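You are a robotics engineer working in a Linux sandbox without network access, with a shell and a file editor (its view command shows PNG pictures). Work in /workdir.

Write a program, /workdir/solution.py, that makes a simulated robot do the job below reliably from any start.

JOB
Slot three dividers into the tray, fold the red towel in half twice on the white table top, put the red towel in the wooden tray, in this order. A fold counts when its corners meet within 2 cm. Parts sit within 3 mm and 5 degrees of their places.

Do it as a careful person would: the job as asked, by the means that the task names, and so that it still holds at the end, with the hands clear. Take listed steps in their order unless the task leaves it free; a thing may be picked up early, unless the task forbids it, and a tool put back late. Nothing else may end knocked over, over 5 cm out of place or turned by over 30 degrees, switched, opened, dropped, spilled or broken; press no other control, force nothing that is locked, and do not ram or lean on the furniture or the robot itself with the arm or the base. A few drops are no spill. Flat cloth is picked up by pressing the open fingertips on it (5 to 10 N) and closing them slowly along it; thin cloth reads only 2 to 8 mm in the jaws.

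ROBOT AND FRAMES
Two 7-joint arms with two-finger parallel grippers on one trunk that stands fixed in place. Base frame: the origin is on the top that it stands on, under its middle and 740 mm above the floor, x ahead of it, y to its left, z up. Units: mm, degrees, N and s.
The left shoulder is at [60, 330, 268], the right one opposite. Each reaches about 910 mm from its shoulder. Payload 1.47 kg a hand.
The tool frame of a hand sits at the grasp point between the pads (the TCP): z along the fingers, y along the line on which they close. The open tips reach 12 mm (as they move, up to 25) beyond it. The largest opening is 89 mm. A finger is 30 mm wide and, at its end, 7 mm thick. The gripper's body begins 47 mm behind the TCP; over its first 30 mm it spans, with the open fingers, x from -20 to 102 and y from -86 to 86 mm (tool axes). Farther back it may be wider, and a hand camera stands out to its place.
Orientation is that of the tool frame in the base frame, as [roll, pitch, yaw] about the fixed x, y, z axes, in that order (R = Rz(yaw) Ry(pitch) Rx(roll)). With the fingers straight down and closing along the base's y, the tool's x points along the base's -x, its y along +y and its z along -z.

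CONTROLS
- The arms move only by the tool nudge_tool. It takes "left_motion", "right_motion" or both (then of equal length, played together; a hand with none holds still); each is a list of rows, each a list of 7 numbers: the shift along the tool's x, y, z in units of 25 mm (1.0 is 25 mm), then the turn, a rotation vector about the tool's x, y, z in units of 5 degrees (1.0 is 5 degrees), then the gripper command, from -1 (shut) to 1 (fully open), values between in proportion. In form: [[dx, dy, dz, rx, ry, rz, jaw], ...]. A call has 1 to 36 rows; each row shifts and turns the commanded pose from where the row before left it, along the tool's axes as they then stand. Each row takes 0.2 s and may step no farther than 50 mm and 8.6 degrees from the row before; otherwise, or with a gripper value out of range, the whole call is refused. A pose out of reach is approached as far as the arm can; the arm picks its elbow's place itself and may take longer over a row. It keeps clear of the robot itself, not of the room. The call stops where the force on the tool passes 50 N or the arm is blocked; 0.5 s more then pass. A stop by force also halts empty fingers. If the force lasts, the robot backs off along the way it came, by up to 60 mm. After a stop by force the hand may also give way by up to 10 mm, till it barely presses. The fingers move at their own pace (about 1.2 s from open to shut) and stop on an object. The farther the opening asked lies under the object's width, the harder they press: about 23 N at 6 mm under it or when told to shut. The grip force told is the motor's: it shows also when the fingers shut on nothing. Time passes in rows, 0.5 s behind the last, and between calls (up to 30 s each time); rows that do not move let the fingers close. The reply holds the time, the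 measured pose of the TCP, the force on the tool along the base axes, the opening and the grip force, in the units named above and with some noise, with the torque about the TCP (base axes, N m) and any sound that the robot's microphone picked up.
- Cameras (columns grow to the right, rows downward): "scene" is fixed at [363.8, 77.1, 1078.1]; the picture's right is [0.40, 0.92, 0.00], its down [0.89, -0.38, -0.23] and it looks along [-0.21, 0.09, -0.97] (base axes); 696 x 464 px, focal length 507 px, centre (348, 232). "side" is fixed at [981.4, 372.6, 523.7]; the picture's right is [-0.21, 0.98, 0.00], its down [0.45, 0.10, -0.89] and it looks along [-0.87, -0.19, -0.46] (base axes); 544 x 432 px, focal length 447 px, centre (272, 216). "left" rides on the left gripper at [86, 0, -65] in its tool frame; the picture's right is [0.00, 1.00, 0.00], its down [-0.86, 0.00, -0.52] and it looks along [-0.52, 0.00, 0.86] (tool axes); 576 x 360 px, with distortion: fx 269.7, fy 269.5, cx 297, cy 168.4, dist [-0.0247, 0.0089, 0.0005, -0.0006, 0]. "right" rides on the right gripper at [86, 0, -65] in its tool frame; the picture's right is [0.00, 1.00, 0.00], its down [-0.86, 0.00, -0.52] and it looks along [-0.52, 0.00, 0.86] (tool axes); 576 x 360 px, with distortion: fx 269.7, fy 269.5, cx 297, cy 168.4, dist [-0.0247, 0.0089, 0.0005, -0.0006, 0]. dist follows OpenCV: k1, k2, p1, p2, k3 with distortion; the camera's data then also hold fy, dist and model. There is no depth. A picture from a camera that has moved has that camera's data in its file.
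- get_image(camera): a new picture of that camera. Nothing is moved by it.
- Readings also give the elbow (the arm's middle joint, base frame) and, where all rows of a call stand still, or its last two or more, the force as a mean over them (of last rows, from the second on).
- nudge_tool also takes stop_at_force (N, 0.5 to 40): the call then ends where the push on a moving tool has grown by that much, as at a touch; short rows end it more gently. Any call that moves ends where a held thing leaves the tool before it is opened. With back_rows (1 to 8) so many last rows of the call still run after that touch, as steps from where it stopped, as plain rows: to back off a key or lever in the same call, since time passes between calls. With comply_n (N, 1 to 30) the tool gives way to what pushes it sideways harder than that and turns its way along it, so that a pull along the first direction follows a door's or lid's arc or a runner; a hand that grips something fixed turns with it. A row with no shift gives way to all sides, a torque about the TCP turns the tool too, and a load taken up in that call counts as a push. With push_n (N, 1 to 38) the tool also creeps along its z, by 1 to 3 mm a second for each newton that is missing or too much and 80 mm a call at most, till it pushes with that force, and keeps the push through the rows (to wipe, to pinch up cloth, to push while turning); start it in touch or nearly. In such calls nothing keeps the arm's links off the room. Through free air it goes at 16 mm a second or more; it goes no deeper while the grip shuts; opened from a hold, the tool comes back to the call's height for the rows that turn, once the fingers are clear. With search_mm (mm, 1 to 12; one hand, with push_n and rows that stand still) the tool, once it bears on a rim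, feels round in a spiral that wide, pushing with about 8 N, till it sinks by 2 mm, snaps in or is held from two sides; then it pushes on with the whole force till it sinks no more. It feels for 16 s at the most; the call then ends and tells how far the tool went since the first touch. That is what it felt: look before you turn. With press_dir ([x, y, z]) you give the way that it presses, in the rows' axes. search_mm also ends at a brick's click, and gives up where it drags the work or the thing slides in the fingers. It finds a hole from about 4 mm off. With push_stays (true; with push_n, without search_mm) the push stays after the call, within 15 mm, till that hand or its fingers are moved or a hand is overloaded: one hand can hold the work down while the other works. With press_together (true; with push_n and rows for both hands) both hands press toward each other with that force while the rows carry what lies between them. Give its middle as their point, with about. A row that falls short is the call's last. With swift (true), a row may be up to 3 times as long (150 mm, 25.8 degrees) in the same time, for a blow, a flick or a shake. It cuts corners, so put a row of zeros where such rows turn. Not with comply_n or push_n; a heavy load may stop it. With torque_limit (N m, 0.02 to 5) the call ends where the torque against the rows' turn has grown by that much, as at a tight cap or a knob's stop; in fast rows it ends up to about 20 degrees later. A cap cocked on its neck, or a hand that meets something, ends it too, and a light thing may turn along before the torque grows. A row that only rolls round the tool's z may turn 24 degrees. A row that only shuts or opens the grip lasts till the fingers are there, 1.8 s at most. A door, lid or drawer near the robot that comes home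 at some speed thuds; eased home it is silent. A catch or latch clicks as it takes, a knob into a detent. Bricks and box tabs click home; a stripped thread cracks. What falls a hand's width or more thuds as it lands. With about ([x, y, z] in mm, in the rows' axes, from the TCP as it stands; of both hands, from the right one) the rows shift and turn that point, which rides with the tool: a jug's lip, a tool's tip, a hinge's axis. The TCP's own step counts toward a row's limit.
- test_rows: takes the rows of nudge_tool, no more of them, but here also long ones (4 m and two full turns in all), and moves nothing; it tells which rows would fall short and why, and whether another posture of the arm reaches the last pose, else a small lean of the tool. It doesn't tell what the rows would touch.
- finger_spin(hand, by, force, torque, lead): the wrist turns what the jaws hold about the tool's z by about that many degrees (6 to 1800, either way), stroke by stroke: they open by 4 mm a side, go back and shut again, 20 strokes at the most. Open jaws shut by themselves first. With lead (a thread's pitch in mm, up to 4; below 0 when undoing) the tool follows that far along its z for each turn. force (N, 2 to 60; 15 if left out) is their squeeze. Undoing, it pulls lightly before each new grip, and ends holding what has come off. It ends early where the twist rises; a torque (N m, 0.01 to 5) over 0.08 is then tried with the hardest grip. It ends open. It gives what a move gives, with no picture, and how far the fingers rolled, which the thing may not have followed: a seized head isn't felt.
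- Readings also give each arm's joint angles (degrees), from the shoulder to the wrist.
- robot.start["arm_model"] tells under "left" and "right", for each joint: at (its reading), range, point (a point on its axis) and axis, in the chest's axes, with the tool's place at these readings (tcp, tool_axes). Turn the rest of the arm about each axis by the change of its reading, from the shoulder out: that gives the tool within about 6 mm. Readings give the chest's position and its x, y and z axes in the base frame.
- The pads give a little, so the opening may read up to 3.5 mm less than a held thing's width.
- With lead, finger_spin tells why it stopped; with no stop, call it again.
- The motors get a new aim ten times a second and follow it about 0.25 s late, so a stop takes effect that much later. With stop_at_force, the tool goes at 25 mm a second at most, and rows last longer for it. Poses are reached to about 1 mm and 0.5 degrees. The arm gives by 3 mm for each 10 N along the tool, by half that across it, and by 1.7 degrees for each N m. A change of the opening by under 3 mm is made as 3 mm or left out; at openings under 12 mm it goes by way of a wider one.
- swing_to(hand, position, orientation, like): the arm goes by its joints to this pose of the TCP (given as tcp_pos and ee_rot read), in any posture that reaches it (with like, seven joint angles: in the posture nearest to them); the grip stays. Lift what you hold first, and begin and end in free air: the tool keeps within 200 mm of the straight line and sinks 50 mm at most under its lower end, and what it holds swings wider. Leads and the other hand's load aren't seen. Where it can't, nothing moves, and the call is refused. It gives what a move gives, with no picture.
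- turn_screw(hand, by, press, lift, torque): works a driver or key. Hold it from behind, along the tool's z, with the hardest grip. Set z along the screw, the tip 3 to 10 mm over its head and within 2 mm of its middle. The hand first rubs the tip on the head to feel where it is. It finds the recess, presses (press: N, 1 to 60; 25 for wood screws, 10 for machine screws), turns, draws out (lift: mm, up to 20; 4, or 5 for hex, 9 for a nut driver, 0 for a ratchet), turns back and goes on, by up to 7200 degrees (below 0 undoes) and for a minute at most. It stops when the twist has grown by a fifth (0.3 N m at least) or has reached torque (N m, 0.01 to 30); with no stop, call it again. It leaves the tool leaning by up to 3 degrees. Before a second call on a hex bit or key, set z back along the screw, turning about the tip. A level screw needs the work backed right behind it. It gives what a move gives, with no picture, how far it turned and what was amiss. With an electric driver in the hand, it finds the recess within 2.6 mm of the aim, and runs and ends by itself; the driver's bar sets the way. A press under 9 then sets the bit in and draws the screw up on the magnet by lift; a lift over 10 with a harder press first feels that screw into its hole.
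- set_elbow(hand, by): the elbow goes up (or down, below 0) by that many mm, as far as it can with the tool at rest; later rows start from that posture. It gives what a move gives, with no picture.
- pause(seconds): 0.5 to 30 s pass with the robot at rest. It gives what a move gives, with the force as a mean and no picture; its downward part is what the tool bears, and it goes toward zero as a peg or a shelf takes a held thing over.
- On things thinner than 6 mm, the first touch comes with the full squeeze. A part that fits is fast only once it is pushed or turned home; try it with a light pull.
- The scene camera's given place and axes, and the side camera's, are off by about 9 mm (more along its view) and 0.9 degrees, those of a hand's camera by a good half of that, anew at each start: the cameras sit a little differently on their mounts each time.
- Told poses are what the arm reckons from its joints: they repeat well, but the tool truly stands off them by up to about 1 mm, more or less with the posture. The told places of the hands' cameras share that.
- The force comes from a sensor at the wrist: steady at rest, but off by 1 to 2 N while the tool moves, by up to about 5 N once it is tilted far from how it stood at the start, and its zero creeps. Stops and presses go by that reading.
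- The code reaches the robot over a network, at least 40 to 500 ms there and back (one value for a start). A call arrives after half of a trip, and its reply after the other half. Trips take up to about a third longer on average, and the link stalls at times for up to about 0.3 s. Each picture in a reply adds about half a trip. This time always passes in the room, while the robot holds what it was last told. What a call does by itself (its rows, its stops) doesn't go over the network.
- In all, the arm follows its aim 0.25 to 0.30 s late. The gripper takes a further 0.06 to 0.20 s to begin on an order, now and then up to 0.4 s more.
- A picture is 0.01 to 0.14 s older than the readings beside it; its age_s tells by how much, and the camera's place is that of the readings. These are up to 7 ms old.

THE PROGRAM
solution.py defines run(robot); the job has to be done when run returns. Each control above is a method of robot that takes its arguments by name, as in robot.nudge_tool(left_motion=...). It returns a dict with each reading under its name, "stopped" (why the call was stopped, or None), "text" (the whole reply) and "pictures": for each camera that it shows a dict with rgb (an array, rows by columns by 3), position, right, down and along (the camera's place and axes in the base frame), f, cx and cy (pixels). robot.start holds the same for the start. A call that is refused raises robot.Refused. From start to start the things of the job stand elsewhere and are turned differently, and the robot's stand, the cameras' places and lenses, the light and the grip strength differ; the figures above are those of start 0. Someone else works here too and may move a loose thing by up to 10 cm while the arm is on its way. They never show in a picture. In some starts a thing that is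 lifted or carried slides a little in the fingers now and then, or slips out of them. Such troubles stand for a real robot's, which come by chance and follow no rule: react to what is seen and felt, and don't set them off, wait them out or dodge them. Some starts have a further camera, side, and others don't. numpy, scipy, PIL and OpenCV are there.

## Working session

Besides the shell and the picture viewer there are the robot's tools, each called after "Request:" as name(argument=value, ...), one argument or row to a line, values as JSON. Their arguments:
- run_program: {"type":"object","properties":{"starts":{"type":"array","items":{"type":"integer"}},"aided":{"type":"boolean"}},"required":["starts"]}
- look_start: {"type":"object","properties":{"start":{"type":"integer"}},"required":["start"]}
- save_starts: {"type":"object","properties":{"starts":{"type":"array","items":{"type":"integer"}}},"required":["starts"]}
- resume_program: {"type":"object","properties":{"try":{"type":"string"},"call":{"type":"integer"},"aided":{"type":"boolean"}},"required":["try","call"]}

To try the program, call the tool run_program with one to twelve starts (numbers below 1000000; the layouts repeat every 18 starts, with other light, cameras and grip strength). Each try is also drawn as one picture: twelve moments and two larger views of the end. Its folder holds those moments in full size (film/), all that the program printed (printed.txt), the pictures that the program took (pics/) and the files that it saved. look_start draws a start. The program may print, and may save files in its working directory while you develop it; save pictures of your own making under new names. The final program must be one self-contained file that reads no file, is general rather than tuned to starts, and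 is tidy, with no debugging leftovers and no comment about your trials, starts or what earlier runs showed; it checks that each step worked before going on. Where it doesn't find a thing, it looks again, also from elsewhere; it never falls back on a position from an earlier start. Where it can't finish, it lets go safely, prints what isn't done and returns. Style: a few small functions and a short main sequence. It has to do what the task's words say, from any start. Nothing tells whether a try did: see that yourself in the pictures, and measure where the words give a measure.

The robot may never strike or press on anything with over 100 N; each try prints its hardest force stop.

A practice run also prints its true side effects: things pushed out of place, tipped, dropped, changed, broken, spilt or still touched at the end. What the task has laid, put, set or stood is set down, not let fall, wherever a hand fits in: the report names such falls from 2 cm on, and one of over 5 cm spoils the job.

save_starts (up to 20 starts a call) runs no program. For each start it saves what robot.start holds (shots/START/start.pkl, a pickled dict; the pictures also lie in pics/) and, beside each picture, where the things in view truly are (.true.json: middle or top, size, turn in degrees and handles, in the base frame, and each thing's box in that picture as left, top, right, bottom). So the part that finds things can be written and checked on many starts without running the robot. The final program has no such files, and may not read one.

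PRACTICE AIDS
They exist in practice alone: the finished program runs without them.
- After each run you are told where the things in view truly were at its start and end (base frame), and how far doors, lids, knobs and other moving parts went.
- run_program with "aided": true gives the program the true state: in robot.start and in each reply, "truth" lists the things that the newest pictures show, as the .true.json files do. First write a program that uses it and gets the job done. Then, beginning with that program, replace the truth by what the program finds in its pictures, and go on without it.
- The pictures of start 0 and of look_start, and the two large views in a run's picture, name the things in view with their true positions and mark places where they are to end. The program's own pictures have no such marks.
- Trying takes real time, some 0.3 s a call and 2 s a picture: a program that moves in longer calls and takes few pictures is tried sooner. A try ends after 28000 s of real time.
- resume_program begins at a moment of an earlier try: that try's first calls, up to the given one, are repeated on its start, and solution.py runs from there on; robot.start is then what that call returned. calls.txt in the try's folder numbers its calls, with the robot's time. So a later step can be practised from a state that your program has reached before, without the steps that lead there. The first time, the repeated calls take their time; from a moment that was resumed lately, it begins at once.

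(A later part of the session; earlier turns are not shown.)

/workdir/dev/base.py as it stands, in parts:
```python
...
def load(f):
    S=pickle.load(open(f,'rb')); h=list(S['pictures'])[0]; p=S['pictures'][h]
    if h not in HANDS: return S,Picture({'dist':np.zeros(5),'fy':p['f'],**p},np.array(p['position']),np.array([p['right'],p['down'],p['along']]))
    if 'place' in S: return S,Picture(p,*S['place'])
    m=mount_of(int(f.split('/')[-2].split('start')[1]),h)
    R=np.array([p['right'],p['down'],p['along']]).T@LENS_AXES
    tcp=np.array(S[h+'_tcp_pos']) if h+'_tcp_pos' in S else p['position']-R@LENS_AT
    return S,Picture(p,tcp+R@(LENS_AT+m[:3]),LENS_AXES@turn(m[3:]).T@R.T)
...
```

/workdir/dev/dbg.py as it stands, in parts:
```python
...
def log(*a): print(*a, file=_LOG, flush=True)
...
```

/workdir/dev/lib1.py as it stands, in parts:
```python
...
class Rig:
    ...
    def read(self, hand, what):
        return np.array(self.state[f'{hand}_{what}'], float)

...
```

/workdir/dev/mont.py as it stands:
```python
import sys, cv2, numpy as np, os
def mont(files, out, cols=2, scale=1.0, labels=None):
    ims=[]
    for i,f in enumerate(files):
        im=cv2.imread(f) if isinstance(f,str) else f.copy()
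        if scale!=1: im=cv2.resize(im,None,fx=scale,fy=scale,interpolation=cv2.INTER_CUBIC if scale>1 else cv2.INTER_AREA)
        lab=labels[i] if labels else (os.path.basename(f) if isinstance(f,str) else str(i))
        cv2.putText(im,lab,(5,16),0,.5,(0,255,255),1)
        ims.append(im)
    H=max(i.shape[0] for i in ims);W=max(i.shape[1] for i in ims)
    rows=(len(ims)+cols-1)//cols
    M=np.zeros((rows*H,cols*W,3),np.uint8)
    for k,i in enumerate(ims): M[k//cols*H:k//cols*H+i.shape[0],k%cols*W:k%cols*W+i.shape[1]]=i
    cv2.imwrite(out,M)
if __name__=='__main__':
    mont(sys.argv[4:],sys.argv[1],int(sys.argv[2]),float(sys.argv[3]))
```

```bash
cd /workdir; cat dev/dbg.py dev/x17.py dev/base.py dev/sv.py dev/zz.py; cat runs/084*/log.txt | cut -c1-200 | tail -n 110
```

```text
import pickle, json, time, sys
np.set_printoptions(precision=1, suppress=True, linewidth=200)
_LOG = open('log.txt', 'w'); _N = [0]; _C = [0]
np.set_printoptions(legacy='1.25')
def log(*a): print(*a, file=_LOG, flush=True)
def things(rig, name): return [t for t in getattr(rig, 'truth', []) if t['name'] == name]
def tw(rig, tag=''):
    t = things(rig, 'red towel')
    log('  T', tag, 't', rig.state['t'], 'call', _C[0], t and (np.array(t[0]['own_corners']).astype(int).tolist(), t[0]['lies_open'], t[0]['top_z'], 'spread', int(np.linalg.norm(np.array(t[0]['own_corners'])[:, None] - t[0]['own_corners'], axis=2).max())))
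_picture = Rig.picture
def _saved(rig, hand, tag=None):
    pic = _picture(rig, hand); _N[0] += 1
    f = sys._getframe(1)
    while f.f_code.co_name in ('look', 'view', 'survey', '<dictcomp>', '<listcomp>'): f = f.f_back
    tag = tag or f.f_code.co_name.replace('_', '')
    pickle.dump({**rig.state, 'pictures': {hand: pic.data}, 'truth': getattr(rig, 'truth', []), 'place': (pic.position, pic.axes)}, open(f'snap_{_N[0]:03d}_{hand}_{tag}.pkl', 'wb'))
    log('  P', _N[0], tag, 'call', _C[0]) if any(k in tag for k in ('tray', 'divider', 'lookouts')) else tw(rig, f'#{_N[0]} {tag}')
    return pic
Rig.picture = _saved
def show(rig, tag=''):
    log('  S', tag, 't', rig.state['t'], 'call', _C[0], *[f"| {h[0]} {rig.pose(h).round().astype(int)} F{rig.state[h+'_wrist_force']} w{rig.state[h+'_gripper_width']}" for h in HANDS], (rig.state['stopped'] or '')[:60])
def resumed(robot):
    g = Rig(robot); start = int(__import__('os').getcwd().split('start')[-1])
    S0 = pickle.load(open(f'/workdir/shots/{start}/start.pkl', 'rb'))
    robot.start['arm_model'] = S0['arm_model']
    g.mount = {h: find_mount([S0['pictures'][h]])[0] for h in HANDS}
    g.jaw = {h: (0 if g.read(h, 'grasp_force') > 5 else float(g.read(h, 'gripper_width'))) for h in HANDS}
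    return g
_call = Rig.call
def _logged(self, name, **args):
    _C[0] += 1
    r = _call(self, name, **args)
    if 'truth' in r: self.truth = r['truth']
    for h in HANDS:
        if h + '_elbow' in r and r[h + '_elbow'][0] < -160: log('ELBOW', name, h, r[h + '_elbow'], [int(v) for v in r[h + '_joint angles']])
    if r.get('stopped') and 'as was asked' not in r['stopped']: log('STOP', r.get('t'), r['stopped'][:150])
    for line in r.get('text', '').split('\n'):
        if ('short' in line or 'out of reach' in line) and name != 'get_image': log('SHORT', r.get('t'), line[:200])
    return r
Rig.call = _logged
def truth(g, tag):
    r = g.call('get_image', camera='scene'); _N[0] += 1
    pickle.dump({**g.state, **r}, open(f'snap_{_N[0]:03d}_scene_{tag}.pkl', 'wb'))
    tw(g, f'#{_N[0]} {tag}'); t = things(g, 'red towel')
    return np.array(t[0]['own_corners']) if t else None
def guarded(f):
    def run(robot):
        try: f(robot)
        except Exception:
            import traceback; log(traceback.format_exc()[-1500:]); print('crashed')
    return run
START = int(__import__('os').getcwd().split('start')[-1]) if 'start' in __import__('os').getcwd() else -1
def variant():
    n = json.load(open('/workdir/dev/var.json')); json.dump(n + 1, open('/workdir/dev/var.json', 'w')); log('VARIANT', n)
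    return n
def dv(rig, hand=None):
    for t in things(rig, 'tray divider') + [t for t in things(rig, 'wooden tray') if 'centre' in t]:
        if hand and t['name'] == 'tray divider' and t['centre'][2] < 60: continue
        log('   true', t['name'][:4], t['centre'], t['yaw'], t['tilt'], hand and t['name'] == 'tray divider' and rig.axes(hand).T @ (t['centre'] - rig.read(hand, 'tcp_pos')) or '' if False else (rig.axes(hand).T @ (t['centre'] - rig.read(hand, 'tcp_pos')) if hand else ''))
@guarded
def run(robot):
    rig = Rig(robot); rig.truth = robot.start.get('truth', [])
    rig.calibrate()
    tray = slot_dividers(rig, find_tray(rig)); log('DIVIDERS', rig.state['t'], _C[0])
    side = int(np.sign(tray.middle[1]))
    for attempt in range(2):
        log('ATTEMPT', attempt, rig.state['t'], _C[0])
        try:
            centre, top = fold_towel(rig, side); log('FOLDED', top, _C[0])
            stow_towel(rig, tray, centre, top); log('STOWED')
            break
        except Setback as e:
            log('SETBACK', e); truth(rig, 'setback')
    for hand in HANDS: rig.park(hand)
import sys,pickle,glob,time,os
sys.path.insert(0,'/workdir/dev')
exec(''.join(open(f'/workdir/dev/{n}.py').read() for n in ('lib1','cam','tv','dv')))
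LOG=[]
def log(*a): LOG.append(' '.join(map(str,a)))
from mont import mont
np.set_printoptions(precision=1,suppress=True,linewidth=200)
_M={}
def mount_of(st,h):
    if (st,h) not in _M: _M[st,h]=find_mount([pickle.load(open(f'/workdir/shots/{st}/start.pkl','rb'))['pictures'][h]])[0]
    return _M[st,h]
def load(f):
    S=pickle.load(open(f,'rb')); h=list(S['pictures'])[0]; p=S['pictures'][h]
    if h not in HANDS: return S,Picture({'dist':np.zeros(5),'fy':p['f'],**p},np.array(p['position']),np.array([p['right'],p['down'],p['along']]))
    if 'place' in S: return S,Picture(p,*S['place'])
    m=mount_of(int(f.split('/')[-2].split('start')[1]),h)
    R=np.array([p['right'],p['down'],p['along']]).T@LENS_AXES
    tcp=np.array(S[h+'_tcp_pos']) if h+'_tcp_pos' in S else p['position']-R@LENS_AT
    return S,Picture(p,tcp+R@(LENS_AT+m[:3]),LENS_AXES@turn(m[3:]).T@R.T)
def own(S):
    T=[t for t in S.get('truth',[]) if t['name']=='red towel']
    return np.array(T[0]['own_corners']) if T else None
def ortho(pic,c,S,res=1.,z=2.,ang=0):
    s=np.arange(-S/2,S/2,res); g=grid(s,s)@turn([0,0,ang])[:2,:2].T
    uv=pic.project(lifted(g+c[:2],z)).astype(np.float32); rgb=pic.data['rgb']
    return np.clip(cv2.remap(np.ascontiguousarray(rgb[:,:,::-1]),uv[...,0],uv[...,1],cv2.INTER_LINEAR)*(210/np.percentile(rgb,90)),0,255).astype(np.uint8)
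def files(runs,pats):
    return [f for r in runs.split(',') for d in sorted(glob.glob('/workdir/runs/'+r)) for f in sorted(glob.glob(d+'/snap_*')) if any(p in f.split('/')[-1] for p in pats.split(','))]
# raw snaps: sv.py runs cols pats scale
exec(open('/workdir/dev/base.py').read())
cols=int(sys.argv[2]); sc=float(sys.argv[4]) if len(sys.argv)>4 else 1
ims=[];labs=[]
for f in files(sys.argv[1],sys.argv[3]):
    s,pic=load(f); C=own(s); im=pic.data['rgb'][:,:,::-1]; k=sc*(.78 if 'scene' in f else 1)
    im=cv2.resize(np.clip(im*(200/np.percentile(im,90)),0,255).astype(np.uint8),None,fx=k,fy=k,interpolation=cv2.INTER_AREA)
    if C is not None:
        for i,(u,v) in enumerate((pic.project(C)*k).clip(-999,2999).astype(int).tolist()):
            cv2.circle(im,(u,v),2,(0,255,0),-1); cv2.putText(im,str(i),(u+5,v),0,.5,(255,0,0),1)
    ims.append(im); labs.append(f.split('/')[-2].split('_start')[1]+' '+f.split('/')[-1][5:-4])
mont(ims,'/workdir/view/a.png',cols,1,labs)
exec(open('/workdir/dev/base.py').read())
ims=[]
for f in sys.argv[2:]:
    f,box_=f.split('@'); f=glob.glob('/workdir/runs/'+f)[0]
    s,pic=load(f); im=pic.data['rgb'][:,:,::-1]; x0,y0,x1,y1=map(int,box_.split(','))
    im=np.clip(im*(210/np.percentile(im,90)),0,255).astype(np.uint8)[y0:y1,x0:x1]
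    k=float(sys.argv[1])/im.shape[0]; ims.append(cv2.resize(im,None,fx=k,fy=k,interpolation=cv2.INTER_CUBIC)[:int(sys.argv[1])])
h=min(i.shape[0] for i in ims); cv2.imwrite('/workdir/view/a.png',np.hstack([i[:h] for i in ims]))
  S down -2.3 lever -0.29 t 130.7 call 58 | l [492 487 440  20   0   0] F[0.1, 0.3, 0.2] w88.7 | r [ 290 -588   54  -90   -5    0] F[0.5, -0.9, 1.9] w5.9 
  P 13 inspecttray call 63
tray 0.8654492406418653 [ 179.3 -555.6] 0
rim [177.69, -555.92, -0.11] 0.7115902964959568
seated 1.0 -95.0 97.0
seated 1.0 -96.0 97.0
seated 0.0 0.0 0.0
spot 0.15434385216519242 [-146.3 -308.4] -72 44
  P 14 lookouts call 66
spot 0.5261351275464287 [260.6 254.1] -24 20
REFUSED right [234.3 265.8 170.  -24.   20.    0. ] it found no way there; nothing moved
SHORT 158.0 right hand out of reach, approached as far as the arm can: row 4 (row 4: the arm would meet the other arm; short by 13.0 mm and 0.0 degrees)
  P 15 locatedivider call 70
spot 0.6278810811265607 [262.4 253.3] -22 7
divider [264.5 251.2  28.8] 0.6333333333333333 Hold(hand='right', offset=30, pitch=0, by_edges=False) [292.1 239.6  53.9 -22.7   0.1   0.1]
   true tray [264.0, 251.0, 30.0] -23.0 0 
   true tray [290.0, -555.0, 30.0] -90.0 0 
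   true tray [326.0, -556.0, 30.0] 90.0 0 
  S gripped t 167.4 call 74 | l [492 487 440  20   0   0] F[-0.1, 0.4, 0.0] w88.7 | r [293 240  53 -23   0   0] F[-0.2, 0.1, -0.2] w5.9 
  P 16 insertdivider call 79
tray 0.7545479048829823 [ 179.7 -555.9] 0
rim [177.67, -556.6, -0.07] 0.7525252525252525
held [-30.7  -0.2  28.5] [ 0.   2.9 -0. ] 0.6971428571428572 place [ 255.2 -556.7   30. ]
   true tray [255.0, -560.0, 169.0] -90.0 12 [-31.2   0.1  26.1]
   true wood [178.0, -555.0, 20.0] -90.0 0 [-61.7  77.6 171.8]
above [ 0.1 -0.1 -0.  -0.1  0.1  0.1]
  S down -2.2 lever 0.17 t 186.0 call 82 | l [492 487 440  20   0   0] F[0.0, 0.3, 0.1] w88.7 | r [ 256 -589   55  -90   -3    0] F[-1.2, 1.7, 3.8] w5.9 
  P 17 inspecttray call 87
tray 0.843286319949164 [ 179.7 -555.9] 0
rim [178.12, -555.65, -0.09] 0.5067024128686327
seated 1.0 -95.0 98.0
seated 1.0 -96.0 97.0
seated 1.0 -94.0 98.0
DIVIDERS 193.9 87
ATTEMPT 0 193.9 87
  T #18 findtowel t 204.2 call 93 ([[168, -205, 1], [268, -232, 1], [390, -51, 1], [231, 59, 1]], 0.3, 66.0, 'spread', 293)
  S heap t 218.6 call 98 | l [320 480 400   0  10   0] F[0.2, 0.2, 0.2] w88.7 | r [280 -70  51  50   0   0] F[-0.4, -0.1, 0.2] w1.6 
  T #19 takelowest t 231.7 call 104 ([[301, 11, 308], [356, -86, 322], [381, -60, 535], [353, 12, 513]], 0.1, 693.0, 'spread', 250)
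  T #20 takelowest t 234.3 call 106 ([[302, 12, 308], [355, -87, 322], [381, -60, 536], [353, 13, 514]], 0.1, 693.0, 'spread', 251)
  T #21 takelowest t 236.9 call 108 ([[304, 12, 308], [356, -87, 322], [381, -60, 535], [353, 12, 513]], 0.1, 693.0, 'spread', 250)
  T #22 takelowest t 239.4 call 110 ([[304, 12, 308], [356, -87, 322], [381, -60, 536], [353, 12, 513]], 0.1, 693.0, 'spread', 251)
lowest (array([303. ,   7.6, 307.5]), [32.649406, 43.85973, 50.778255])
  S air t 249.1 call 114 | l [302  12 348  97 -90   0] F[1.0, -0.1, 0.1] w1.9 | r [311 -70 690  46  20   0] F[-0.3, 0.3, -0.4] w1.6 
length 382.4909706767767
  T #23 takelowest t 273.9 call 123 ([[311, -71, 699], [257, -79, 397], [295, -84, 149], [269, -116, 272]], 0.08, 699.0, 'spread', 550)
  T #24 takelowest t 276.5 call 125 ([[311, -71, 699], [257, -83, 397], [296, -79, 149], [268, -119, 272]], 0.09, 699.0, 'spread', 550)
  T #25 takelowest t 278.9 call 127 ([[311, -71, 699], [259, -87, 396], [290, -85, 149], [273, -121, 272]], 0.09, 699.0, 'spread', 550)
  T #26 takelowest t 281.3 call 129 ([[311, -71, 699], [260, -91, 395], [290, -88, 148], [275, -123, 272]], 0.09, 699.0, 'spread', 551)
lowest (array([293.1, -91.7, 151.6]), [43.11739, 56.67978, 62.966484])
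  T #27 takelowest t 291.2 call 133 ([[303, -73, 695], [259, -66, 386], [326, -53, 155], [285, -113, 282]], 0.08, 695.0, 'spread', 540)
  T #28 takelowest t 293.6 call 135 ([[303, -74, 695], [259, -63, 386], [327, -52, 155], [282, -110, 282]], 0.08, 695.0, 'spread', 540)
  T #29 takelowest t 296.0 call 137 ([[303, -73, 695], [259, -61, 387], [325, -53, 155], [288, -115, 282]], 0.08, 695.0, 'spread', 540)
lowest (array([325.4, -51.9, 156.1]), [56.580738, 53.2892, 47.979454])
  S air t 304.8 call 141 | l [ 310  -70  690 -123   20    0] F[0.4, 0.1, -0.1] w1.9 | r [328 -56 196 -55 -90   0] F[-1.2, 0.1, -0.8] w1.6 
length 533.8681046665108
  S taut 544 t 323.1 call 151 | l [350 133 400  85   0   0] F[0.0, -1.1, 0.0] w1.9 | r [ 349 -412  400  -85    0    0] F[-0.6, 1.5, -0.1] w1.6 
  T #30 freecorner t 333.5 call 155 ([[260, 136, 127], [380, -95, 4], [261, -419, 123], [358, -221, 1]], 0.27, 146.0, 'spread', 555)
  T #31 freecorner t 333.5 call 156 ([[260, 136, 127], [380, -95, 4], [261, -419, 123], [358, -221, 1]], 0.27, 146.0, 'spread', 555)
spots {'left': array([374.2, -96. ]), 'right': array([ 349.9, -225. ])}
  T #32 takeedge t 345.8 call 162 ([[260, 136, 127], [382, -75, 4], [288, -378, 2], [354, -200, 1]], 0.34, 129.0, 'spread', 529)
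corner Corner(point=array([381.4, -76.2]), inward=173.1455648956249, name=1, flaw=0.8022813, gap=1.5110231075132894)
  S closed t 363.7 call 167 | l [260 129 125  85   0   0] F[0.1, -0.1, -0.1] w1.9 | r [347 -78  26 -52   0   0] F[-0.7, -1.6, 7.1] w2.8 
  S pinched t 365.3 call 168 | l [260 129 125  85   0   0] F[0.1, 0.0, 0.1] w1.9 | r [346 -79  45 -52   0   0] F[-0.8, 0.1, 0.0] w2.8 
names {'right': 1, 'left': 0}
  S taut 270 t 377.1 call 174 | l [350 -15 480  85   0   0] F[0.0, -1.4, -0.2] w1.9 | r [ 350 -284  480  -85    0    0] F[-0.8, 1.5, -0.2] w2.8 
  T #33 curtain t 383.0 call 177 ([[549, -12, 463], [564, -296, 421], [576, -330, 58], [566, -18, 65]], 0.12, 469.0, 'spread', 515)
  T #34 firstfold t 403.2 call 186 ([[226, -2, 3], [221, -286, 2], [497, -344, 7], [497, -21, 1]], 0.79, 22.0, 'spread', 436)
edges [ 342.5 -178.4] -2.032111600647143 314.5283282920185
front 498.0 -0.1498325
stripe [287.8 -41.1] 0.08857061295266916 0.2282991914443763
stripe [ 278.2 -311.4] 8.586656989619938 0.23033201575148043
spots [ 283.  -176.3] {'left': [283.9248629456821, -40.945226744387654, 87.96788839935286], 'right': [282.8247778604408, -311.604761387719, -92.03211160064714]}
  S closed t 433.6 call 194 | l [285 -42  26  88   0   0] F[-0.1, 1.5, 8.4] w2.5 | r [ 284 -311   26  -92    0    0] F[-1.5, -0.4, 7.9] w2.5 
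  S pinched t 435.2 call 195 | l [284 -41  44  88   0   0] F[0.3, 0.0, 0.1] w2.5 | r [ 283 -312   45  -92    0    0] F[-0.5, 0.1, 0.1] w2.5 
  S taut 283 t 441.9 call 199 | l [350 -10 271  85   0   0] F[0.2, -3.5, -0.3] w2.5 | r [ 350 -290  270  -85   -1    0] F[-0.6, 3.6, -0.1] w2.5 
  T #35 double t 448.4 call 202 ([[518, 14, 27], [511, -301, 30], [517, -314, 24], [516, 5, 26]], 0.05, 242.0, 'spread', 328)
  T #36 secondfold t 470.3 call 211 ([[409, 9, 1], [402, -311, 1], [403, -323, 6], [417, 0, 2]], 0.51, 18.0, 'spread', 332)
rect [ 306.3 -153.8] -1.9107589721679688 [208.5 324.2] 0.9887398161979943
  S closed t 489.4 call 218 | l [376 -39  30  -1 -10   0] F[-1.6, 1.7, 9.8] w6.8 | r [216 -30  27 180   0  -1] F[0.2, 1.3, 6.7] w4.7 
  S pinched t 491.6 call 219 | l [375 -38  43   0 -10   0] F[0.2, -0.4, -0.3] w3.7 | r [ 215  -33   44 -180    0    0] F[-0.7, -0.1, 0.0] w5.3 
  T #37 secondfold t 500.0 call 224 ([[401, -76, 45], [407, -185, 1], [411, -194, 6], [400, -76, 67]], 0.29, 83.0, 'spread', 133)
  T #38 secondfold t 500.0 call 225 ([[401, -76, 45], [407, -185, 1], [411, -194, 6], [400, -76, 67]], 0.29, 83.0, 'spread', 133)
seen {'right': array([ 206. , -199.4]), 'left': array([ 409.8, -195. ])} bite 46.57929426518628
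  T #39 seepacket t 530.5 call 235 ([[405, -186, 12], [407, -187, 1], [411, -197, 7], [411, -194, 14]], 0.26, 25.0, 'spread', 15)
packet [ 302.  -118.9] 3.155205249786377 [210.5 159.5] 0.9794942637018218
stack [ 410.4 -192.8] [4.2 7.2]
  T #40 seepacket t 547.6 call 243 ([[404, -198, 8], [408, -187, 1], [411, -197, 7], [412, -196, 8]], 0.25, 22.0, 'spread', 13)
packet [ 302.6 -120.7] 1.925131916999817 [211.  157.2] 0.9866146096362006
stack [ 411.2 -195.6] [ 6.1 -2.9]
  T #41 seepacket t 564.4 call 251 ([[402, -215, 6], [409, -201, 1], [412, -210, 6], [412, -210, 8]], 0.26, 21.0, 'spread', 16)
packet [ 307.8 -128.3] -2.0739288330078125 [210.6 157. ] 0.9848658654305228
stack [ 410.7 -212.2] [ 5.3 -0.6]
FOLDED 0 251
  T #42 seepacket t 566.9 call 253 ([[402, -215, 6], [409, -201, 1], [412, -210, 6], [412, -210, 8]], 0.26, 21.0, 'spread', 16)
packet [ 307.8 -128.3] -1.7534103393554688 [210.6 157. ] 0.9827185477813243
  S closed t 580.7 call 258 | l [320 480 400   0  10   0] F[0.3, -0.1, -0.3] w30.4 | r [ 260 -126   28  -92    0   -1] F[-2.9, 0.2, 7.9] w8.1 
  S pinched t 582.3 call 259 | l [320 480 400   0  10   0] F[0.1, -0.3, -0.5] w30.4 | r [ 260 -126   45  -92    0    0] F[-0.8, 0.1, -0.5] w7.8 
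  T #43 hanging t 588.5 call 262 ([[379, -214, 79], [353, -186, 62], [353, -209, 67], [380, -211, 75]], 0.07, 277.0, 'spread', 41)
  T #44 ready t 598.0 call 266 ([[426, -638, 51], [399, -611, 34], [399, -633, 40], [427, -635, 48]], 0.07, 250.0, 'spread', 41)
ELBOW nudge_tool right [-171.1, -332.9, 454.8] [-8, -57, -46, 156, -38, 76, 63]
ELBOW nudge_tool right [-191.0, -251.0, 406.9] [-27, -67, -58, 168, -55, 73, 52]
ELBOW nudge_tool right [-176.9, -209.0, 401.0] [-37, -65, -75, 171, -71, 68, 42]
  T #45 laid t 609.0 call 270 ([[202, -642, 16], [207, -627, 8], [201, -647, 13], [200, -646, 16]], 0.21, 68.0, 'spread', 21)
ELBOW nudge_tool right [-177.1, -210.1, 401.0] [-37, -65, -75, 171, -71, 68, 42]
ELBOW nudge_tool right [-177.9, -191.0, 380.1] [-39, -73, -54, 166, -52, 81, 39]
ELBOW nudge_tool right [-178.0, -192.0, 379.9] [-39, -73, -55, 166, -52, 81, 39]
  T #46 seepacket t 618.4 call 275 ([[202, -642, 16], [207, -627, 8], [201, -647, 13], [200, -646, 16]], 0.23, 59.0, 'spread', 21)
packet [ 101.5 -560.6] -1.6231689453125 [206.4 166. ] 0.9180708049670773
stack [ 204.4 -647.2] [4.6 5.9]
STOWED
```

```bash
cd /workdir; ls runs/084*; cat > dev/t19.py <<'E'
import glob,re,numpy as np,ast
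np.set_printoptions(precision=0,suppress=True,linewidth=200)
seen=set()
for d in sorted(glob.glob('/workdir/runs/0[3-9]*')):
    try: L=open(d+'/log.txt').read().split('\n')
    except: continue
    prev=None
    for l in L:
        m=re.match(r'  T #\d+ (\w+) t \S+ call \d+ \((\[\[.*\]\]), (\S+), (\S+?)[,)]',l)
        if not m: continue
        C=np.array(ast.literal_eval(m[2]),float); tag=m[1]
        if np.linalg.norm(C[0]-C[3])<45 and np.linalg.norm(C[1]-C[2])<45 and np.linalg.norm(C[0]-C[1])>270:
            key=tuple((C/3).round().ravel())
            if key in seen: continue
            seen.add(key)
            u=(C[0]+C[3]-C[1]-C[2]); u/=np.linalg.norm(u)
            print(d[-11:],tag[:10].ljust(10),'0 out of 3: %4.0f  2 out of 1: %4.0f'%((C[0]-C[3])@u,(C[1]-C[2])@u),'w01 %.0f w32 %.0f'%(np.linalg.norm(C[0]-C[1]),np.linalg.norm(C[3]-C[2])),'dx',(C[0]-C[3])[[0,2]],(C[1]-C[2])[[0,2]],'z',C[:,2])
E
python3 dev/t19.py
```

```text
calls.txt
film
film.png
log.txt
pics
printed.txt
snap_001_left_findtray.pkl
snap_002_right_findtray.pkl
snap_003_right_findtray.pkl
snap_004_right_inspecttray.pkl
snap_005_right_lookouts.pkl
snap_006_right_locatedivider.pkl
snap_007_right_insertdivider.pkl
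snap_008_right_inspecttray.pkl
snap_009_right_lookouts.pkl
snap_010_right_locatedivider.pkl
snap_011_right_insertdivider.pkl
snap_012_right_insertdivider.pkl
snap_013_right_inspecttray.pkl
snap_014_right_lookouts.pkl
snap_015_right_locatedivider.pkl
snap_016_right_insertdivider.pkl
snap_017_right_inspecttray.pkl
snap_018_right_findtowel.pkl
snap_019_left_takelowest.pkl
snap_020_left_takelowest.pkl
snap_021_left_takelowest.pkl
snap_022_left_takelowest.pkl
snap_023_right_takelowest.pkl
snap_024_right_takelowest.pkl
snap_025_right_takelowest.pkl
snap_026_right_takelowest.pkl
snap_027_right_takelowest.pkl
snap_028_right_takelowest.pkl
snap_029_right_takelowest.pkl
snap_030_left_freecorner.pkl
snap_031_right_freecorner.pkl
snap_032_right_takeedge.pkl
snap_033_scene_curtain.pkl
snap_034_right_firstfold.pkl
snap_035_scene_double.pkl
snap_036_right_secondfold.pkl
snap_037_right_secondfold.pkl
snap_038_left_secondfold.pkl
snap_039_right_seepacket.pkl
snap_040_right_seepacket.pkl
snap_041_right_seepacket.pkl
snap_042_right_seepacket.pkl
snap_043_scene_hanging.pkl
snap_044_scene_ready.pkl
snap_045_scene_laid.pkl
snap_046_right_seepacket.pkl
solution.py
/033_start8 landed     0 out of 3:   16  2 out of 1:   14 w01 310 w32 308 dx [33. -2.] [38. 11.] z [ 1. 12.  1.  3.]
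/033_start8 landed     0 out of 3:   16  2 out of 1:   14 w01 310 w32 308 dx [33. -2.] [39. 11.] z [ 1. 12.  1.  3.]
/033_start8 flatten    0 out of 3:   21  2 out of 1:   11 w01 314 w32 305 dx [26. -1.] [27.  5.] z [ 1. 12.  7.  2.]
/034_start8 landed     0 out of 3:    8  2 out of 1:    2 w01 322 w32 316 dx [41. -9.] [ 40. -13.] z [ 1.  1. 14. 10.]
/034_start8 landed     0 out of 3:   24  2 out of 1:    2 w01 324 w32 302 dx [ 4. -1.] [42. -8.] z [1. 1. 9. 2.]
039_start10 landed     0 out of 3:   -1  2 out of 1:   -9 w01 318 w32 310 dx [ 25. -10.] [ 29. -17.] z [-7.  1. 18.  3.]
039_start10 run        0 out of 3:   -1  2 out of 1:   -5 w01 318 w32 314 dx [ 25. -10.] [ 33. -12.] z [-7.  1. 13.  3.]
/040_start8 double     0 out of 3:   16  2 out of 1:    8 w01 321 w32 313 dx [16. -6.] [9. 2.] z [47. 49. 47. 53.]
/040_start8 double     0 out of 3:   17  2 out of 1:    9 w01 321 w32 313 dx [17. -7.] [10.  1.] z [26. 28. 27. 33.]
/040_start8 landed     0 out of 3:    5  2 out of 1:    9 w01 323 w32 327 dx [0. 1.] [2. 0.] z [2. 1. 1. 1.]
/045_start8 pinched    0 out of 3:    3  2 out of 1:   13 w01 311 w32 321 dx [2. 1.] [3. 0.] z [2. 1. 1. 1.]
/066_start8 pinched    0 out of 3:    0  2 out of 1:   13 w01 278 w32 291 dx [0. 5.] [4. 0.] z [23.  1.  1. 18.]
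/066_start8 hang       0 out of 3:    5  2 out of 1:   25 w01 277 w32 297 dx [0. 5.] [ 1. 25.] z [304.  27.   2. 299.]
/066_start8 hang       0 out of 3:    5  2 out of 1:   24 w01 278 w32 297 dx [0. 5.] [ 1. 24.] z [304.  26.   2. 299.]
/067_start8 pinched    0 out of 3:    9  2 out of 1:   10 w01 290 w32 291 dx [ 6. -3.] [2. 0.] z [19.  1.  1. 22.]
/069_start8 pinched    0 out of 3:    5  2 out of 1:   11 w01 283 w32 288 dx [3. 5.] [4. 0.] z [21.  1.  1. 16.]
/070_start8 pinched    0 out of 3:    1  2 out of 1:    9 w01 274 w32 281 dx [2. 4.] [2. 0.] z [18.  1.  1. 14.]
/071_start8 pinched    0 out of 3:    5  2 out of 1:   11 w01 282 w32 287 dx [2. 5.] [3. 0.] z [19.  1.  1. 14.]
/072_start8 pinched    0 out of 3:    6  2 out of 1:    9 w01 288 w32 290 dx [0. 8.] [2. 0.] z [19.  1.  1. 11.]
/073_start8 flat       0 out of 3:  -30  2 out of 1:  -13 w01 304 w32 321 dx [11.  0.] [-15.   0.] z [1. 1. 1. 1.]
/073_start8 flat       0 out of 3:  -15  2 out of 1:  -19 w01 296 w32 292 dx [12.  7.] [-13.   0.] z [8. 1. 1. 1.]
/075_start8 pinched    0 out of 3:    4  2 out of 1:    0 w01 293 w32 289 dx [-1.  1.] [-7. 16.] z [ 2. 17.  1.  1.]
/076_start8 pinched    0 out of 3:    1  2 out of 1:   11 w01 285 w32 294 dx [-3.  3.] [3. 0.] z [16.  1.  1. 13.]
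/079_start8 pinched    0 out of 3:   10  2 out of 1:    9 w01 299 w32 298 dx [3. 2.] [2. 0.] z [22.  1.  1. 20.]
/082_start8 before     0 out of 3:    5  2 out of 1:    9 w01 314 w32 318 dx [-3.  1.] [1. 0.] z [2. 1. 1. 1.]
/082_start8 under      0 out of 3:    4  2 out of 1:    8 w01 306 w32 310 dx [-4.  2.] [1. 0.] z [3. 1. 1. 1.]
/082_start8 mid        0 out of 3:    4  2 out of 1:    8 w01 305 w32 309 dx [-2.  2.] [1. 0.] z [3. 1. 1. 1.]
/082_start8 slid       0 out of 3:   -3  2 out of 1:    8 w01 298 w32 310 dx [-2.  8.] [1. 0.] z [9. 1. 1. 1.]
/082_start8 shut       0 out of 3:    2  2 out of 1:    8 w01 303 w32 310 dx [8. 8.] [1. 0.] z [9. 1. 1. 1.]
/082_start8 up         0 out of 3:    6  2 out of 1:    8 w01 307 w32 310 dx [3. 0.] [1. 0.] z [1. 1. 1. 1.]
084_start12 double     0 out of 3:    9  2 out of 1:   13 w01 315 w32 319 dx [2. 1.] [-6.  6.] z [27. 30. 24. 26.]
084_start12 secondfold 0 out of 3:    9  2 out of 1:   12 w01 320 w32 323 dx [-8. -1.] [-1. -5.] z [1. 1. 6. 2.]
```

```bash
cd /workdir; cat > dev/t20.py <<'E'
import glob,re,numpy as np,ast
np.set_printoptions(precision=0,suppress=True,linewidth=200)
seen=set()
for d in sorted(glob.glob('/workdir/runs/0[1-9]*')):
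    try: L=open(d+'/log.txt').read().split('\n')
    except: continue
    diag=None; out=[]
    for l in L:
        m=re.search(r'T (?:#\d+ )?(\w+) t \S+ (?:call \d+ )?\((\[\[.*\]\]), (\S+), (\S+?)[,)]',l)
        if not m: continue
        C=np.array(ast.literal_eval(m[2]),float); tag=m[1]
        D=lambda i,j: np.linalg.norm(C[i]-C[j])
        if D(0,2)>545: diag='02:%d'%D(0,2)
        if D(1,3)>545: diag='13:%d'%D(1,3)
        if C[:,2].max()<25 and min(D(0,2),D(1,3))>490:
            key=tuple((C/4).round().ravel())
            if key in seen: continue
            seen.add(key)
            print(d[-11:],tag[:10].ljust(10),diag,'d02 %.0f d13 %.0f  sides %.0f %.0f %.0f %.0f'%(D(0,2),D(1,3),D(0,1),D(1,2),D(2,3),D(3,0)),'z',C[:,2])
    if d[-11:-8] in('033','034','039','040') or '/039' in d: print(d,'diag',diag)
E
python3 dev/t20.py | tail -n 40
```

```text
/workdir/runs/033_start10 diag 02:553
/workdir/runs/033_start12 diag 02:563
/workdir/runs/039_start10 diag None
```

```bash
cd /workdir; ls runs | tr '\n' ' '; echo; grep -h " T " runs/040_start8/log.txt | tail -n 22 | cut -c1-150; grep -h " T " runs/033_start8/log.txt | tail -n 12 | cut -c1-150
```

```text
002_start0 003_start7 004_start12 004_start5 004_start7 005_start3 006_start0 006_start1 006_start10 006_start13 006_start16 006_start17 006_start2 006_start3 006_start4 006_start6 006_start8 006_start9 007_start0 007_start1 007_start13 007_start14 007_start16 007_start17 007_start2 007_start3 007_start7 007_start8 008_start14 009_start14 010_start1 010_start12 010_start13 010_start17 010_start4 010_start6 011_start4 012_start1 012_start12 012_start13 012_start16 012_start3 012_start4 012_start6 012_start9 013_start16 014_start16 015_start16 016_start16 017_start16 018_start16 019_start0 019_start1 019_start12 019_start16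 019_start3 019_start4 019_start6 019_start9 020_start16 021_start16 022_start16 023_start16 024_start16 025_start0 025_start1 025_start12 025_start16 025_start3 025_start4 025_start6 025_start9 026_start0 026_start1 026_start4 026_start9 027_start0 027_start1 027_start3 027_start4 027_start6 027_start9 028_start0 029_start0 030_start0 031_start0 032_start0 033_start10 033_start12 033_start2 033_start5 033_start8 033_start9 034_start8 035_start8 036_start12 037_start0 037_start1 037_start13 037_start2 037_start3 037_start5 037_start7 037_start8 038_start8 039_start10 040_start8 041_start8 042_start8 043_start8 044_start8 045_start8 046_start8 047_start8 048_start8 049_start8 050_start8 051_start8 052_start8 053_start11 053_start12 053_start17 053_start3 054_start0 054_start14 055_start13 055_start14 055_start3 055_start6 055_start7 055_start8 056_start14 057_start8 058_start14 058_start6 058_start7 058_start8 059_start8 060_start8 061_start8 062_start8 063_start8 064_start8 065_start8 066_start8 067_start8 068_start8 069_start8 070_start8 071_start8 072_start8 073_start8 074_start8 075_start8 076_start8 077_start8 078_start8 079_start8 080_start8 081_start8 082_start8 083_start8 084_start12 
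  T #1 half t 242.9 call 5 ([[449, -10, -51], [445, 305, -44], [180, 316, 51], [190, -2, 41]], 0.67, 72.0)
  T #2 run t 249.4 call 9 ([[449, -10, -51], [444, 305, -45], [192, 320, 2], [191, 10, 11]], 0.71, 37.0)
  T #3 run t 251.7 call 11 ([[449, -10, -51], [444, 305, -45], [192, 320, 2], [191, 10, 11]], 0.71, 37.0)
  T #4 double t 291.6 call 28 ([[351, -11, 47], [344, 310, 49], [335, 318, 47], [335, 5, 53]], 0.06, 263.0)
  T #5 double t 297.4 call 31 ([[520, -12, 26], [517, 309, 28], [507, 318, 27], [503, 5, 33]], 0.08, 243.0)
  T #6 landed t 303.6 call 33 ([[415, -11, 2], [416, 312, 1], [414, 321, 1], [415, -6, 1]], 0.49, 32.0)
  T #7 landed t 303.6 call 34 ([[415, -11, 2], [416, 312, 1], [414, 321, 1], [415, -6, 1]], 0.49, 32.0)
  T #8 run t 314.9 call 41 ([[415, -11, 2], [416, 312, 1], [414, 321, 1], [415, -6, 1]], 0.51, 9.0)
  T #20 curtain t 159.1 call 94 ([[481, 10, 454], [483, 320, 421], [501, 334, 52], [489, 24, 71]], 0.08, 465.0)
  T #21 half t 164.3 call 96 ([[251, 11, 230], [242, 321, 198], [430, 337, 1], [411, 32, 1]], 0.48, 240.0)
  T #22 half t 164.3 call 97 ([[252, 11, 231], [242, 321, 198], [430, 337, 1], [411, 32, 1]], 0.48, 240.0)
  T #23 findcorner t 180.3 call 105 ([[246, 13, 5], [228, 318, 6], [429, 337, 1], [410, 32, 1]], 0.58, 21.0)
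  T #24 findcorner t 200.6 call 114 ([[251, 22, 5], [244, 324, 5], [394, 345, 26], [416, 42, 1]], 0.54, 46.0)
  T #25 curtain t 228.7 call 128 ([[466, -1, 54], [460, 311, 63], [479, 325, 425], [481, 9, 419]], 0.06, 452.0)
  T #26 half t 234.1 call 130 ([[405, -3, 1], [403, 309, 13], [241, 325, 203], [253, 8, 196]], 0.48, 228.0)
  T #27 half t 234.1 call 131 ([[405, -3, 1], [403, 309, 13], [241, 325, 203], [253, 8, 196]], 0.48, 228.0)
  T #28 landed t 241.1 call 133 ([[406, -3, 1], [406, 307, 12], [368, 321, 1], [373, 13, 3]], 0.41, 35.0)
  T #29 landed t 241.1 call 134 ([[406, -3, 1], [406, 307, 12], [367, 321, 1], [373, 13, 3]], 0.41, 35.0)
  T #30 flatten t 255.6 call 141 ([[391, -8, 1], [409, 305, 12], [382, 318, 7], [365, 14, 2]], 0.41, 28.0)
  T #31 folded t 255.6 call 142 ([[391, -8, 1], [409, 305, 12], [382, 318, 7], [365, 14, 2]], 0.41, 28.0)
```

```bash
cd /workdir; cat > dev/t20.py <<'E'
import glob,re,numpy as np,ast
np.set_printoptions(precision=0,suppress=True,linewidth=200)
seen=set()
for d in sorted(glob.glob('/workdir/runs/0[1-9]*')):
    try: L=open(d+'/log.txt').read().split('\n')
    except: continue
    diag=''; out=[]
    for l in L:
        m=re.search(r'T (?:#\d+ )?(\w+) t \S+ (?:call \d+ )?\((\[\[.*\]\]), (\S+), (\S+?)[,)]',l)
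        if not m: continue
        C=np.array(ast.literal_eval(m[2]),float); tag=m[1]
        D=lambda i,j: np.linalg.norm(C[i]-C[j])
        if D(0,2)>533 and tag in('freecorner','takelowest') and '02' not in diag: diag+='02 '
        if D(1,3)>533 and tag in('freecorner','takelowest') and '13' not in diag: diag+='13 '
        if tag=='curtain':
            u=(C[0]+C[3]-C[1]-C[2]); u[2]=0; u/=np.linalg.norm(u)
            print(d[-11:],diag.ljust(6),'0 out of 3: %4.0f  2 out of 1: %4.0f'%((C[0]-C[3])@u,(C[1]-C[2])@u),'sides %.0f %.0f %.0f %.0f'%(D(0,1),D(1,2),D(2,3),D(3,0)),'z',C[:,2])
E
python3 dev/t20.py | tail -n 40
```

```text
020_start16        0 out of 3:   57  2 out of 1:  -27 sides 148 379 248 113 z [ 31.   1. 351. 113.]
020_start16        0 out of 3:   55  2 out of 1:  -24 sides 148 379 250 110 z [ 30.   1. 351. 113.]
020_start16        0 out of 3:   58  2 out of 1:  -27 sides 148 379 248 114 z [ 30.   1. 351. 113.]
021_start16        0 out of 3:  104  2 out of 1:  170 sides 275 398 283 340 z [ 81. 355. 366.  94.]
021_start16        0 out of 3:   86  2 out of 1:  151 sides 274 398 282 339 z [ 82. 355. 366.  94.]
021_start16        0 out of 3:   99  2 out of 1:  162 sides 275 398 282 341 z [ 81. 355. 366.  94.]
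033_start10 02     0 out of 3:    2  2 out of 1:    0 sides 319 387 317 378 z [ 50.  69. 456. 428.]
033_start10 02     0 out of 3:   31  2 out of 1:   51 sides 303 396 323 405 z [424. 428.  38.  20.]
033_start12 02     0 out of 3:    8  2 out of 1:   22 sides 301 370 314 390 z [455. 421.  54.  69.]
033_start12 02     0 out of 3:    5  2 out of 1:    8 sides 313 299 316 300 z [ 86.  88. 386. 386.]
/033_start8 02     0 out of 3:   14  2 out of 1:   14 sides 312 370 311 383 z [454. 421.  52.  71.]
/033_start8 02     0 out of 3:   10  2 out of 1:   14 sides 312 363 316 365 z [ 54.  63. 425. 419.]
/033_start9 02     0 out of 3:   11  2 out of 1:   37 sides 298 381 322 411 z [456. 427.  48.  46.]
/033_start9 02     0 out of 3:   46  2 out of 1:   50 sides 302 377 305 289 z [ 95.  51. 423. 380.]
084_start12 02     0 out of 3:    7  2 out of 1:   34 sides 287 365 312 398 z [463. 421.  58.  65.]
```

```bash
cd /workdir; cat > dev/t20.py <<'E'
import glob,re,numpy as np,ast
np.set_printoptions(precision=0,suppress=True,linewidth=200)
for d in sorted(glob.glob('/workdir/runs/0[3-9]*')):
    try: L=open(d+'/log.txt').read().split('\n')
    except: continue
    out=[]
    for l in L:
        m=re.search(r'T (?:#\d+ )?(\w+) t \S+ (?:call \d+ )?\((\[\[.*\]\]), (\S+), (\S+?)[,)]',l)
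        if l.startswith('spots {') : out.append('spots:'+''.join(h[0] for h in ('left','right') if h in l))
        if l.startswith('corner C'): out.append('[n%s f%s g%s]'%(re.search(r'name=(\d)',l)[1],re.search(r'flaw=(\S{1,4})',l)[1],re.search(r'gap=(\S{1,4})',l)[1]))
        if not m: continue
        C=np.array(ast.literal_eval(m[2]),float); tag=m[1]
        D=lambda i,j: np.linalg.norm(C[i]-C[j])
        if tag in('freecorner',) and max(D(0,2),D(1,3))>500:
            s='d02=%d'%D(0,2) if D(0,2)>D(1,3) else 'd13=%d'%D(1,3)
            if not out or out[-1]!=s: out.append(s)
    if out: print(d[-11:],*out)
E
python3 dev/t20.py | tail -n 40
```

```text
033_start10 d02=553 spots:lr
033_start12 d02=563 spots:lr
/033_start2 d02=549 spots:lr
/033_start5 d13=527 spots:lr
/033_start8 d02=558 spots:lr
/033_start9 d02=555 spots:lr
/037_start0 d02=558 spots:lr d02=544 d02=545 spots:lr d02=556 spots:lr
/037_start1 d02=566 spots:lr d02=573 spots:lr d02=557 spots:lr
037_start13 d02=557 spots:lr d13=536 spots:lr d13=547 spots:lr
/037_start2 d13=551 spots:lr
/037_start3 d02=565 d02=566 spots:lr d02=558 spots:lr
/037_start5 d02=558 spots:lr d02=555 spots:lr d02=558 spots:lr
/037_start7 d02=564 spots:lr d02=548 spots:lr d13=549 spots:lr
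/037_start8 d02=558 spots:lr d02=549 spots:lr d02=552 spots:lr
053_start11 d13=549 spots:lr [n2 f0.65 g0.0)] d02=553 spots:lr [n3 f0.59 g2.82]
053_start12 d02=555 spots:lr [n3 f0.64 g15.7]
/053_start3 d13=547 d13=546 spots:lr [n0 f0.64 g3.08]
084_start12 d02=555 spots:lr [n1 f0.80 g1.51]
```

```bash
cd /workdir; cat runs/083_start8/log.txt | cut -c1-170 | head -n 14; tail -n 22 runs/083_start8/solution.py; cat dev/var.json; grep -n "tray" shots/8/pics/*scene.true.json | head -3; python3 - <<'E'
import json,glob
f=glob.glob('/workdir/shots/8/**/*scene*.true.json',recursive=True)[0]
d=json.load(open(f)); 
for t in (d if isinstance(d,list) else d.get('things',d)): print(str(t)[:300])
E
```

```text
  T #1 lifted t 393.1 call 7 ([[421, 234, 11], [428, 225, 1], [423, 236, 1], [419, 212, 24]], 0.26, 25.0, 'spread', 33)
  S down t 402.2 call 13 | l [408 196  28   0   0   0] F[1.3, -0.3, 3.7] w48.4 | r [ 320 -480  400    0   10    0] F[-0.4, 0.0, 0.8] w29.7 
  T #2 down t 402.2 call 14 ([[422, 235, 3], [429, 226, 2], [424, 235, 1], [422, 233, 4]], 0.26, 25.0, 'spread', 11)
  S tent t 404.7 call 15 | l [408 184  30   0   0   0] F[0.6, 1.7, 4.9] w24.4 | r [ 320 -480  400    0   10    0] F[-0.3, 0.0, 0.4] w29.7 
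  T #3 tent t 404.7 call 16 ([[421, 225, 7], [428, 217, 2], [423, 226, 1], [423, 208, 4]], 0.25, 25.0, 'spread', 18)
  S flat t 407.1 call 17 | l [408 196  28   0   0   0] F[0.3, -0.8, 4.1] w47.6 | r [ 320 -480  400    0   10    0] F[-0.3, 0.0, 0.7] w29.7 
  T #4 flat t 407.1 call 18 ([[421, 236, 3], [428, 226, 2], [424, 236, 1], [423, 230, 4]], 0.26, 24.0, 'spread', 12)
  T #5 lifted t 409.1 call 20 ([[422, 235, 8], [428, 225, 1], [424, 235, 1], [425, 221, 20]], 0.26, 25.0, 'spread', 23)
  S down t 417.2 call 26 | l [408 197  28   0   0   0] F[0.3, 0.9, 3.8] w47.6 | r [ 320 -480  400    0   10    0] F[-0.1, 0.0, 0.7] w29.7 
  T #6 down t 417.2 call 27 ([[422, 235, 2], [429, 225, 2], [424, 235, 1], [426, 230, 7]], 0.26, 25.0, 'spread', 12)
  S tent t 419.6 call 28 | l [409 179  30   0   0   0] F[0.6, 1.6, 4.5] w10.4 | r [ 320 -480  400    0   10    0] F[-0.3, 0.0, 0.6] w29.7 
  T #7 tent t 419.6 call 29 ([[421, 228, 8], [428, 219, 2], [423, 228, 1], [426, 195, 8]], 0.25, 24.0, 'spread', 33)
  S flat t 422.0 call 30 | l [409 196  28   0   0   0] F[0.5, -0.8, 3.9] w47.6 | r [ 320 -480  400    0   10    0] F[-0.3, 0.0, 0.6] w29.7 
  T #8 flat t 422.0 call 31 ([[423, 235, 3], [429, 225, 2], [425, 235, 1], [426, 228, 6]], 0.26, 24.0, 'spread', 11)
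        return np.array(things(rig, 'red towel')[0]['own_corners'])
    def sweep(x, tip, y0, y1):
        rig.move({h: [x, y0, 70, 0]}, 25)
        rig.move({h: [x, y0, 25.5 + tip, 0]}, 14)
        rig.move({h: [x, y1, 25.5 + tip, 0]}, 6)
        rig.move({h: [x, y1, 70, 0]}, 14); rig.picture(h, 'lifted')
    sweep(365, 9, 150, 250)
    for span, least in ((48, 24), (48, 10)):
        c = corner()[0]
        rig.jaw[h] = span
        x, y = c[0] - 14, c[1] - 14 - span / 2
        rig.move({h: [x, y - 22, 60, 0]}, 10); rig.grip({h: span}, 2)
        rig.move({h: [x, y - 22, 38, 0]}, 10)
        rig.move({h: [x, y, 33, 0]}, 5)
        rig.move({h: [x, y, 10, 0]}, 4, stop_at_force=3)
        rig.grip({h: span}, 3, push_n=5); show(rig, 'down'); rig.picture(h, 'down')
        rig.grip({h: least}, 8, (0, -(span - least) / 2), push_n=5); show(rig, 'tent'); rig.picture(h, 'tent')
        rig.grip({h: span}, 8, (0, (span - least) / 2), push_n=5); show(rig, 'flat'); rig.picture(h, 'flat')
        rig.shift(h, 75, 8); rig.picture(h, 'lifted')
    rig.grip({h: OPEN})
    rig.shift(h, 130)
    rig.swing(h, [350, 320, 110, -90, 30]); rig.picture(h, 'sideview')
11:{"time_s": 0.0, "things": [{"name": "tray divider", "centre": [262.0, -159.0, 30.0], "size": [198.0, 6.0, 48.0], "yaw": 145.0, "tilt": 0, "foot_top_z": [6.0, 54.0], "box": [242, 333, 255, 404]}, {"name": "tray divider", "centre": [284.0, -126.0, 30.0], "size": [198.0, 6.0, 48.0], "yaw": 145.0, "tilt": 0, "foot_top_z": [6.0, 54.0], "box": [260, 330, 274, 414]}, {"name": "tray divider", "centre": [307.0, -93.0, 30.0], "size": [198.0, 6.0, 48.0], "yaw": 145.0, "tilt": 0, "foot_top_z": [6.0, 54.0], "box": [277, 328, 292, 416]}, {"name": "red towel", "centre": [210.0, 162.0, 20.0], "corners": [[66.0, 66.0, 16.0], [233.0, 18.0, 3.0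], [276.0, 277.0, 26.0], [230.0, 284.0, 1.0]], "top_z": 69.0, "own_corners": [[270.0, 258.0, 1.0], [165.0, 260.0, 3.0], [83.0, 53.0, 1.0], [297.0, 104.0, 1.0]], "lies_open": 0.28, "box": [271, 233, 389, 317]}, {"name": "white table top", "top": [100.0, 200.0, 0.0], "size": [1280.0, 680.0], "yaw": 90.0}, {"name": "wooden tray", "top": [274.0, 550.0, 6.0], "size": [200.0, 255.0], "yaw": 90.0}, {"name": "wooden tray", "centre": [222.0, 550.0, 20.0], "size": [216.0, 376.0, 40.0], "yaw": 90.0, "tilt": 0, "foot_top_z": [0.0, 40.0], "box": [366, 107, 526, 251]}, {"name": "slotted block", "centre": [284.0, -126.0, 11.0], "size": [80.0, 120.0, 22.0], "yaw": 145.0, "tilt": 0, "foot_top_z": [0.0, 22.0], "box": [241, 353, 297, 396]}]}
{'name': 'tray divider', 'centre': [262.0, -159.0, 30.0], 'size': [198.0, 6.0, 48.0], 'yaw': 145.0, 'tilt': 0, 'foot_top_z': [6.0, 54.0], 'box': [242, 333, 255, 404]}
{'name': 'tray divider', 'centre': [284.0, -126.0, 30.0], 'size': [198.0, 6.0, 48.0], 'yaw': 145.0, 'tilt': 0, 'foot_top_z': [6.0, 54.0], 'box': [260, 330, 274, 414]}
{'name': 'tray divider', 'centre': [307.0, -93.0, 30.0], 'size': [198.0, 6.0, 48.0], 'yaw': 145.0, 'tilt': 0, 'foot_top_z': [6.0, 54.0], 'box': [277, 328, 292, 416]}
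{'name': 'red towel', 'centre': [210.0, 162.0, 20.0], 'corners': [[66.0, 66.0, 16.0], [233.0, 18.0, 3.0], [276.0, 277.0, 26.0], [230.0, 284.0, 1.0]], 'top_z': 69.0, 'own_corners': [[270.0, 258.0, 1.0], [165.0, 260.0, 3.0], [83.0, 53.0, 1.0], [297.0, 104.0, 1.0]], 'lies_open': 0.28, 'box': [271, 233,
{'name': 'white table top', 'top': [100.0, 200.0, 0.0], 'size': [1280.0, 680.0], 'yaw': 90.0}
{'name': 'wooden tray', 'top': [274.0, 550.0, 6.0], 'size': [200.0, 255.0], 'yaw': 90.0}
{'name': 'wooden tray', 'centre': [222.0, 550.0, 20.0], 'size': [216.0, 376.0, 40.0], 'yaw': 90.0, 'tilt': 0, 'foot_top_z': [0.0, 40.0], 'box': [366, 107, 526, 251]}
{'name': 'slotted block', 'centre': [284.0, -126.0, 11.0], 'size': [80.0, 120.0, 22.0], 'yaw': 145.0, 'tilt': 0, 'foot_top_z': [0.0, 22.0], 'box': [241, 353, 297, 396]}
```

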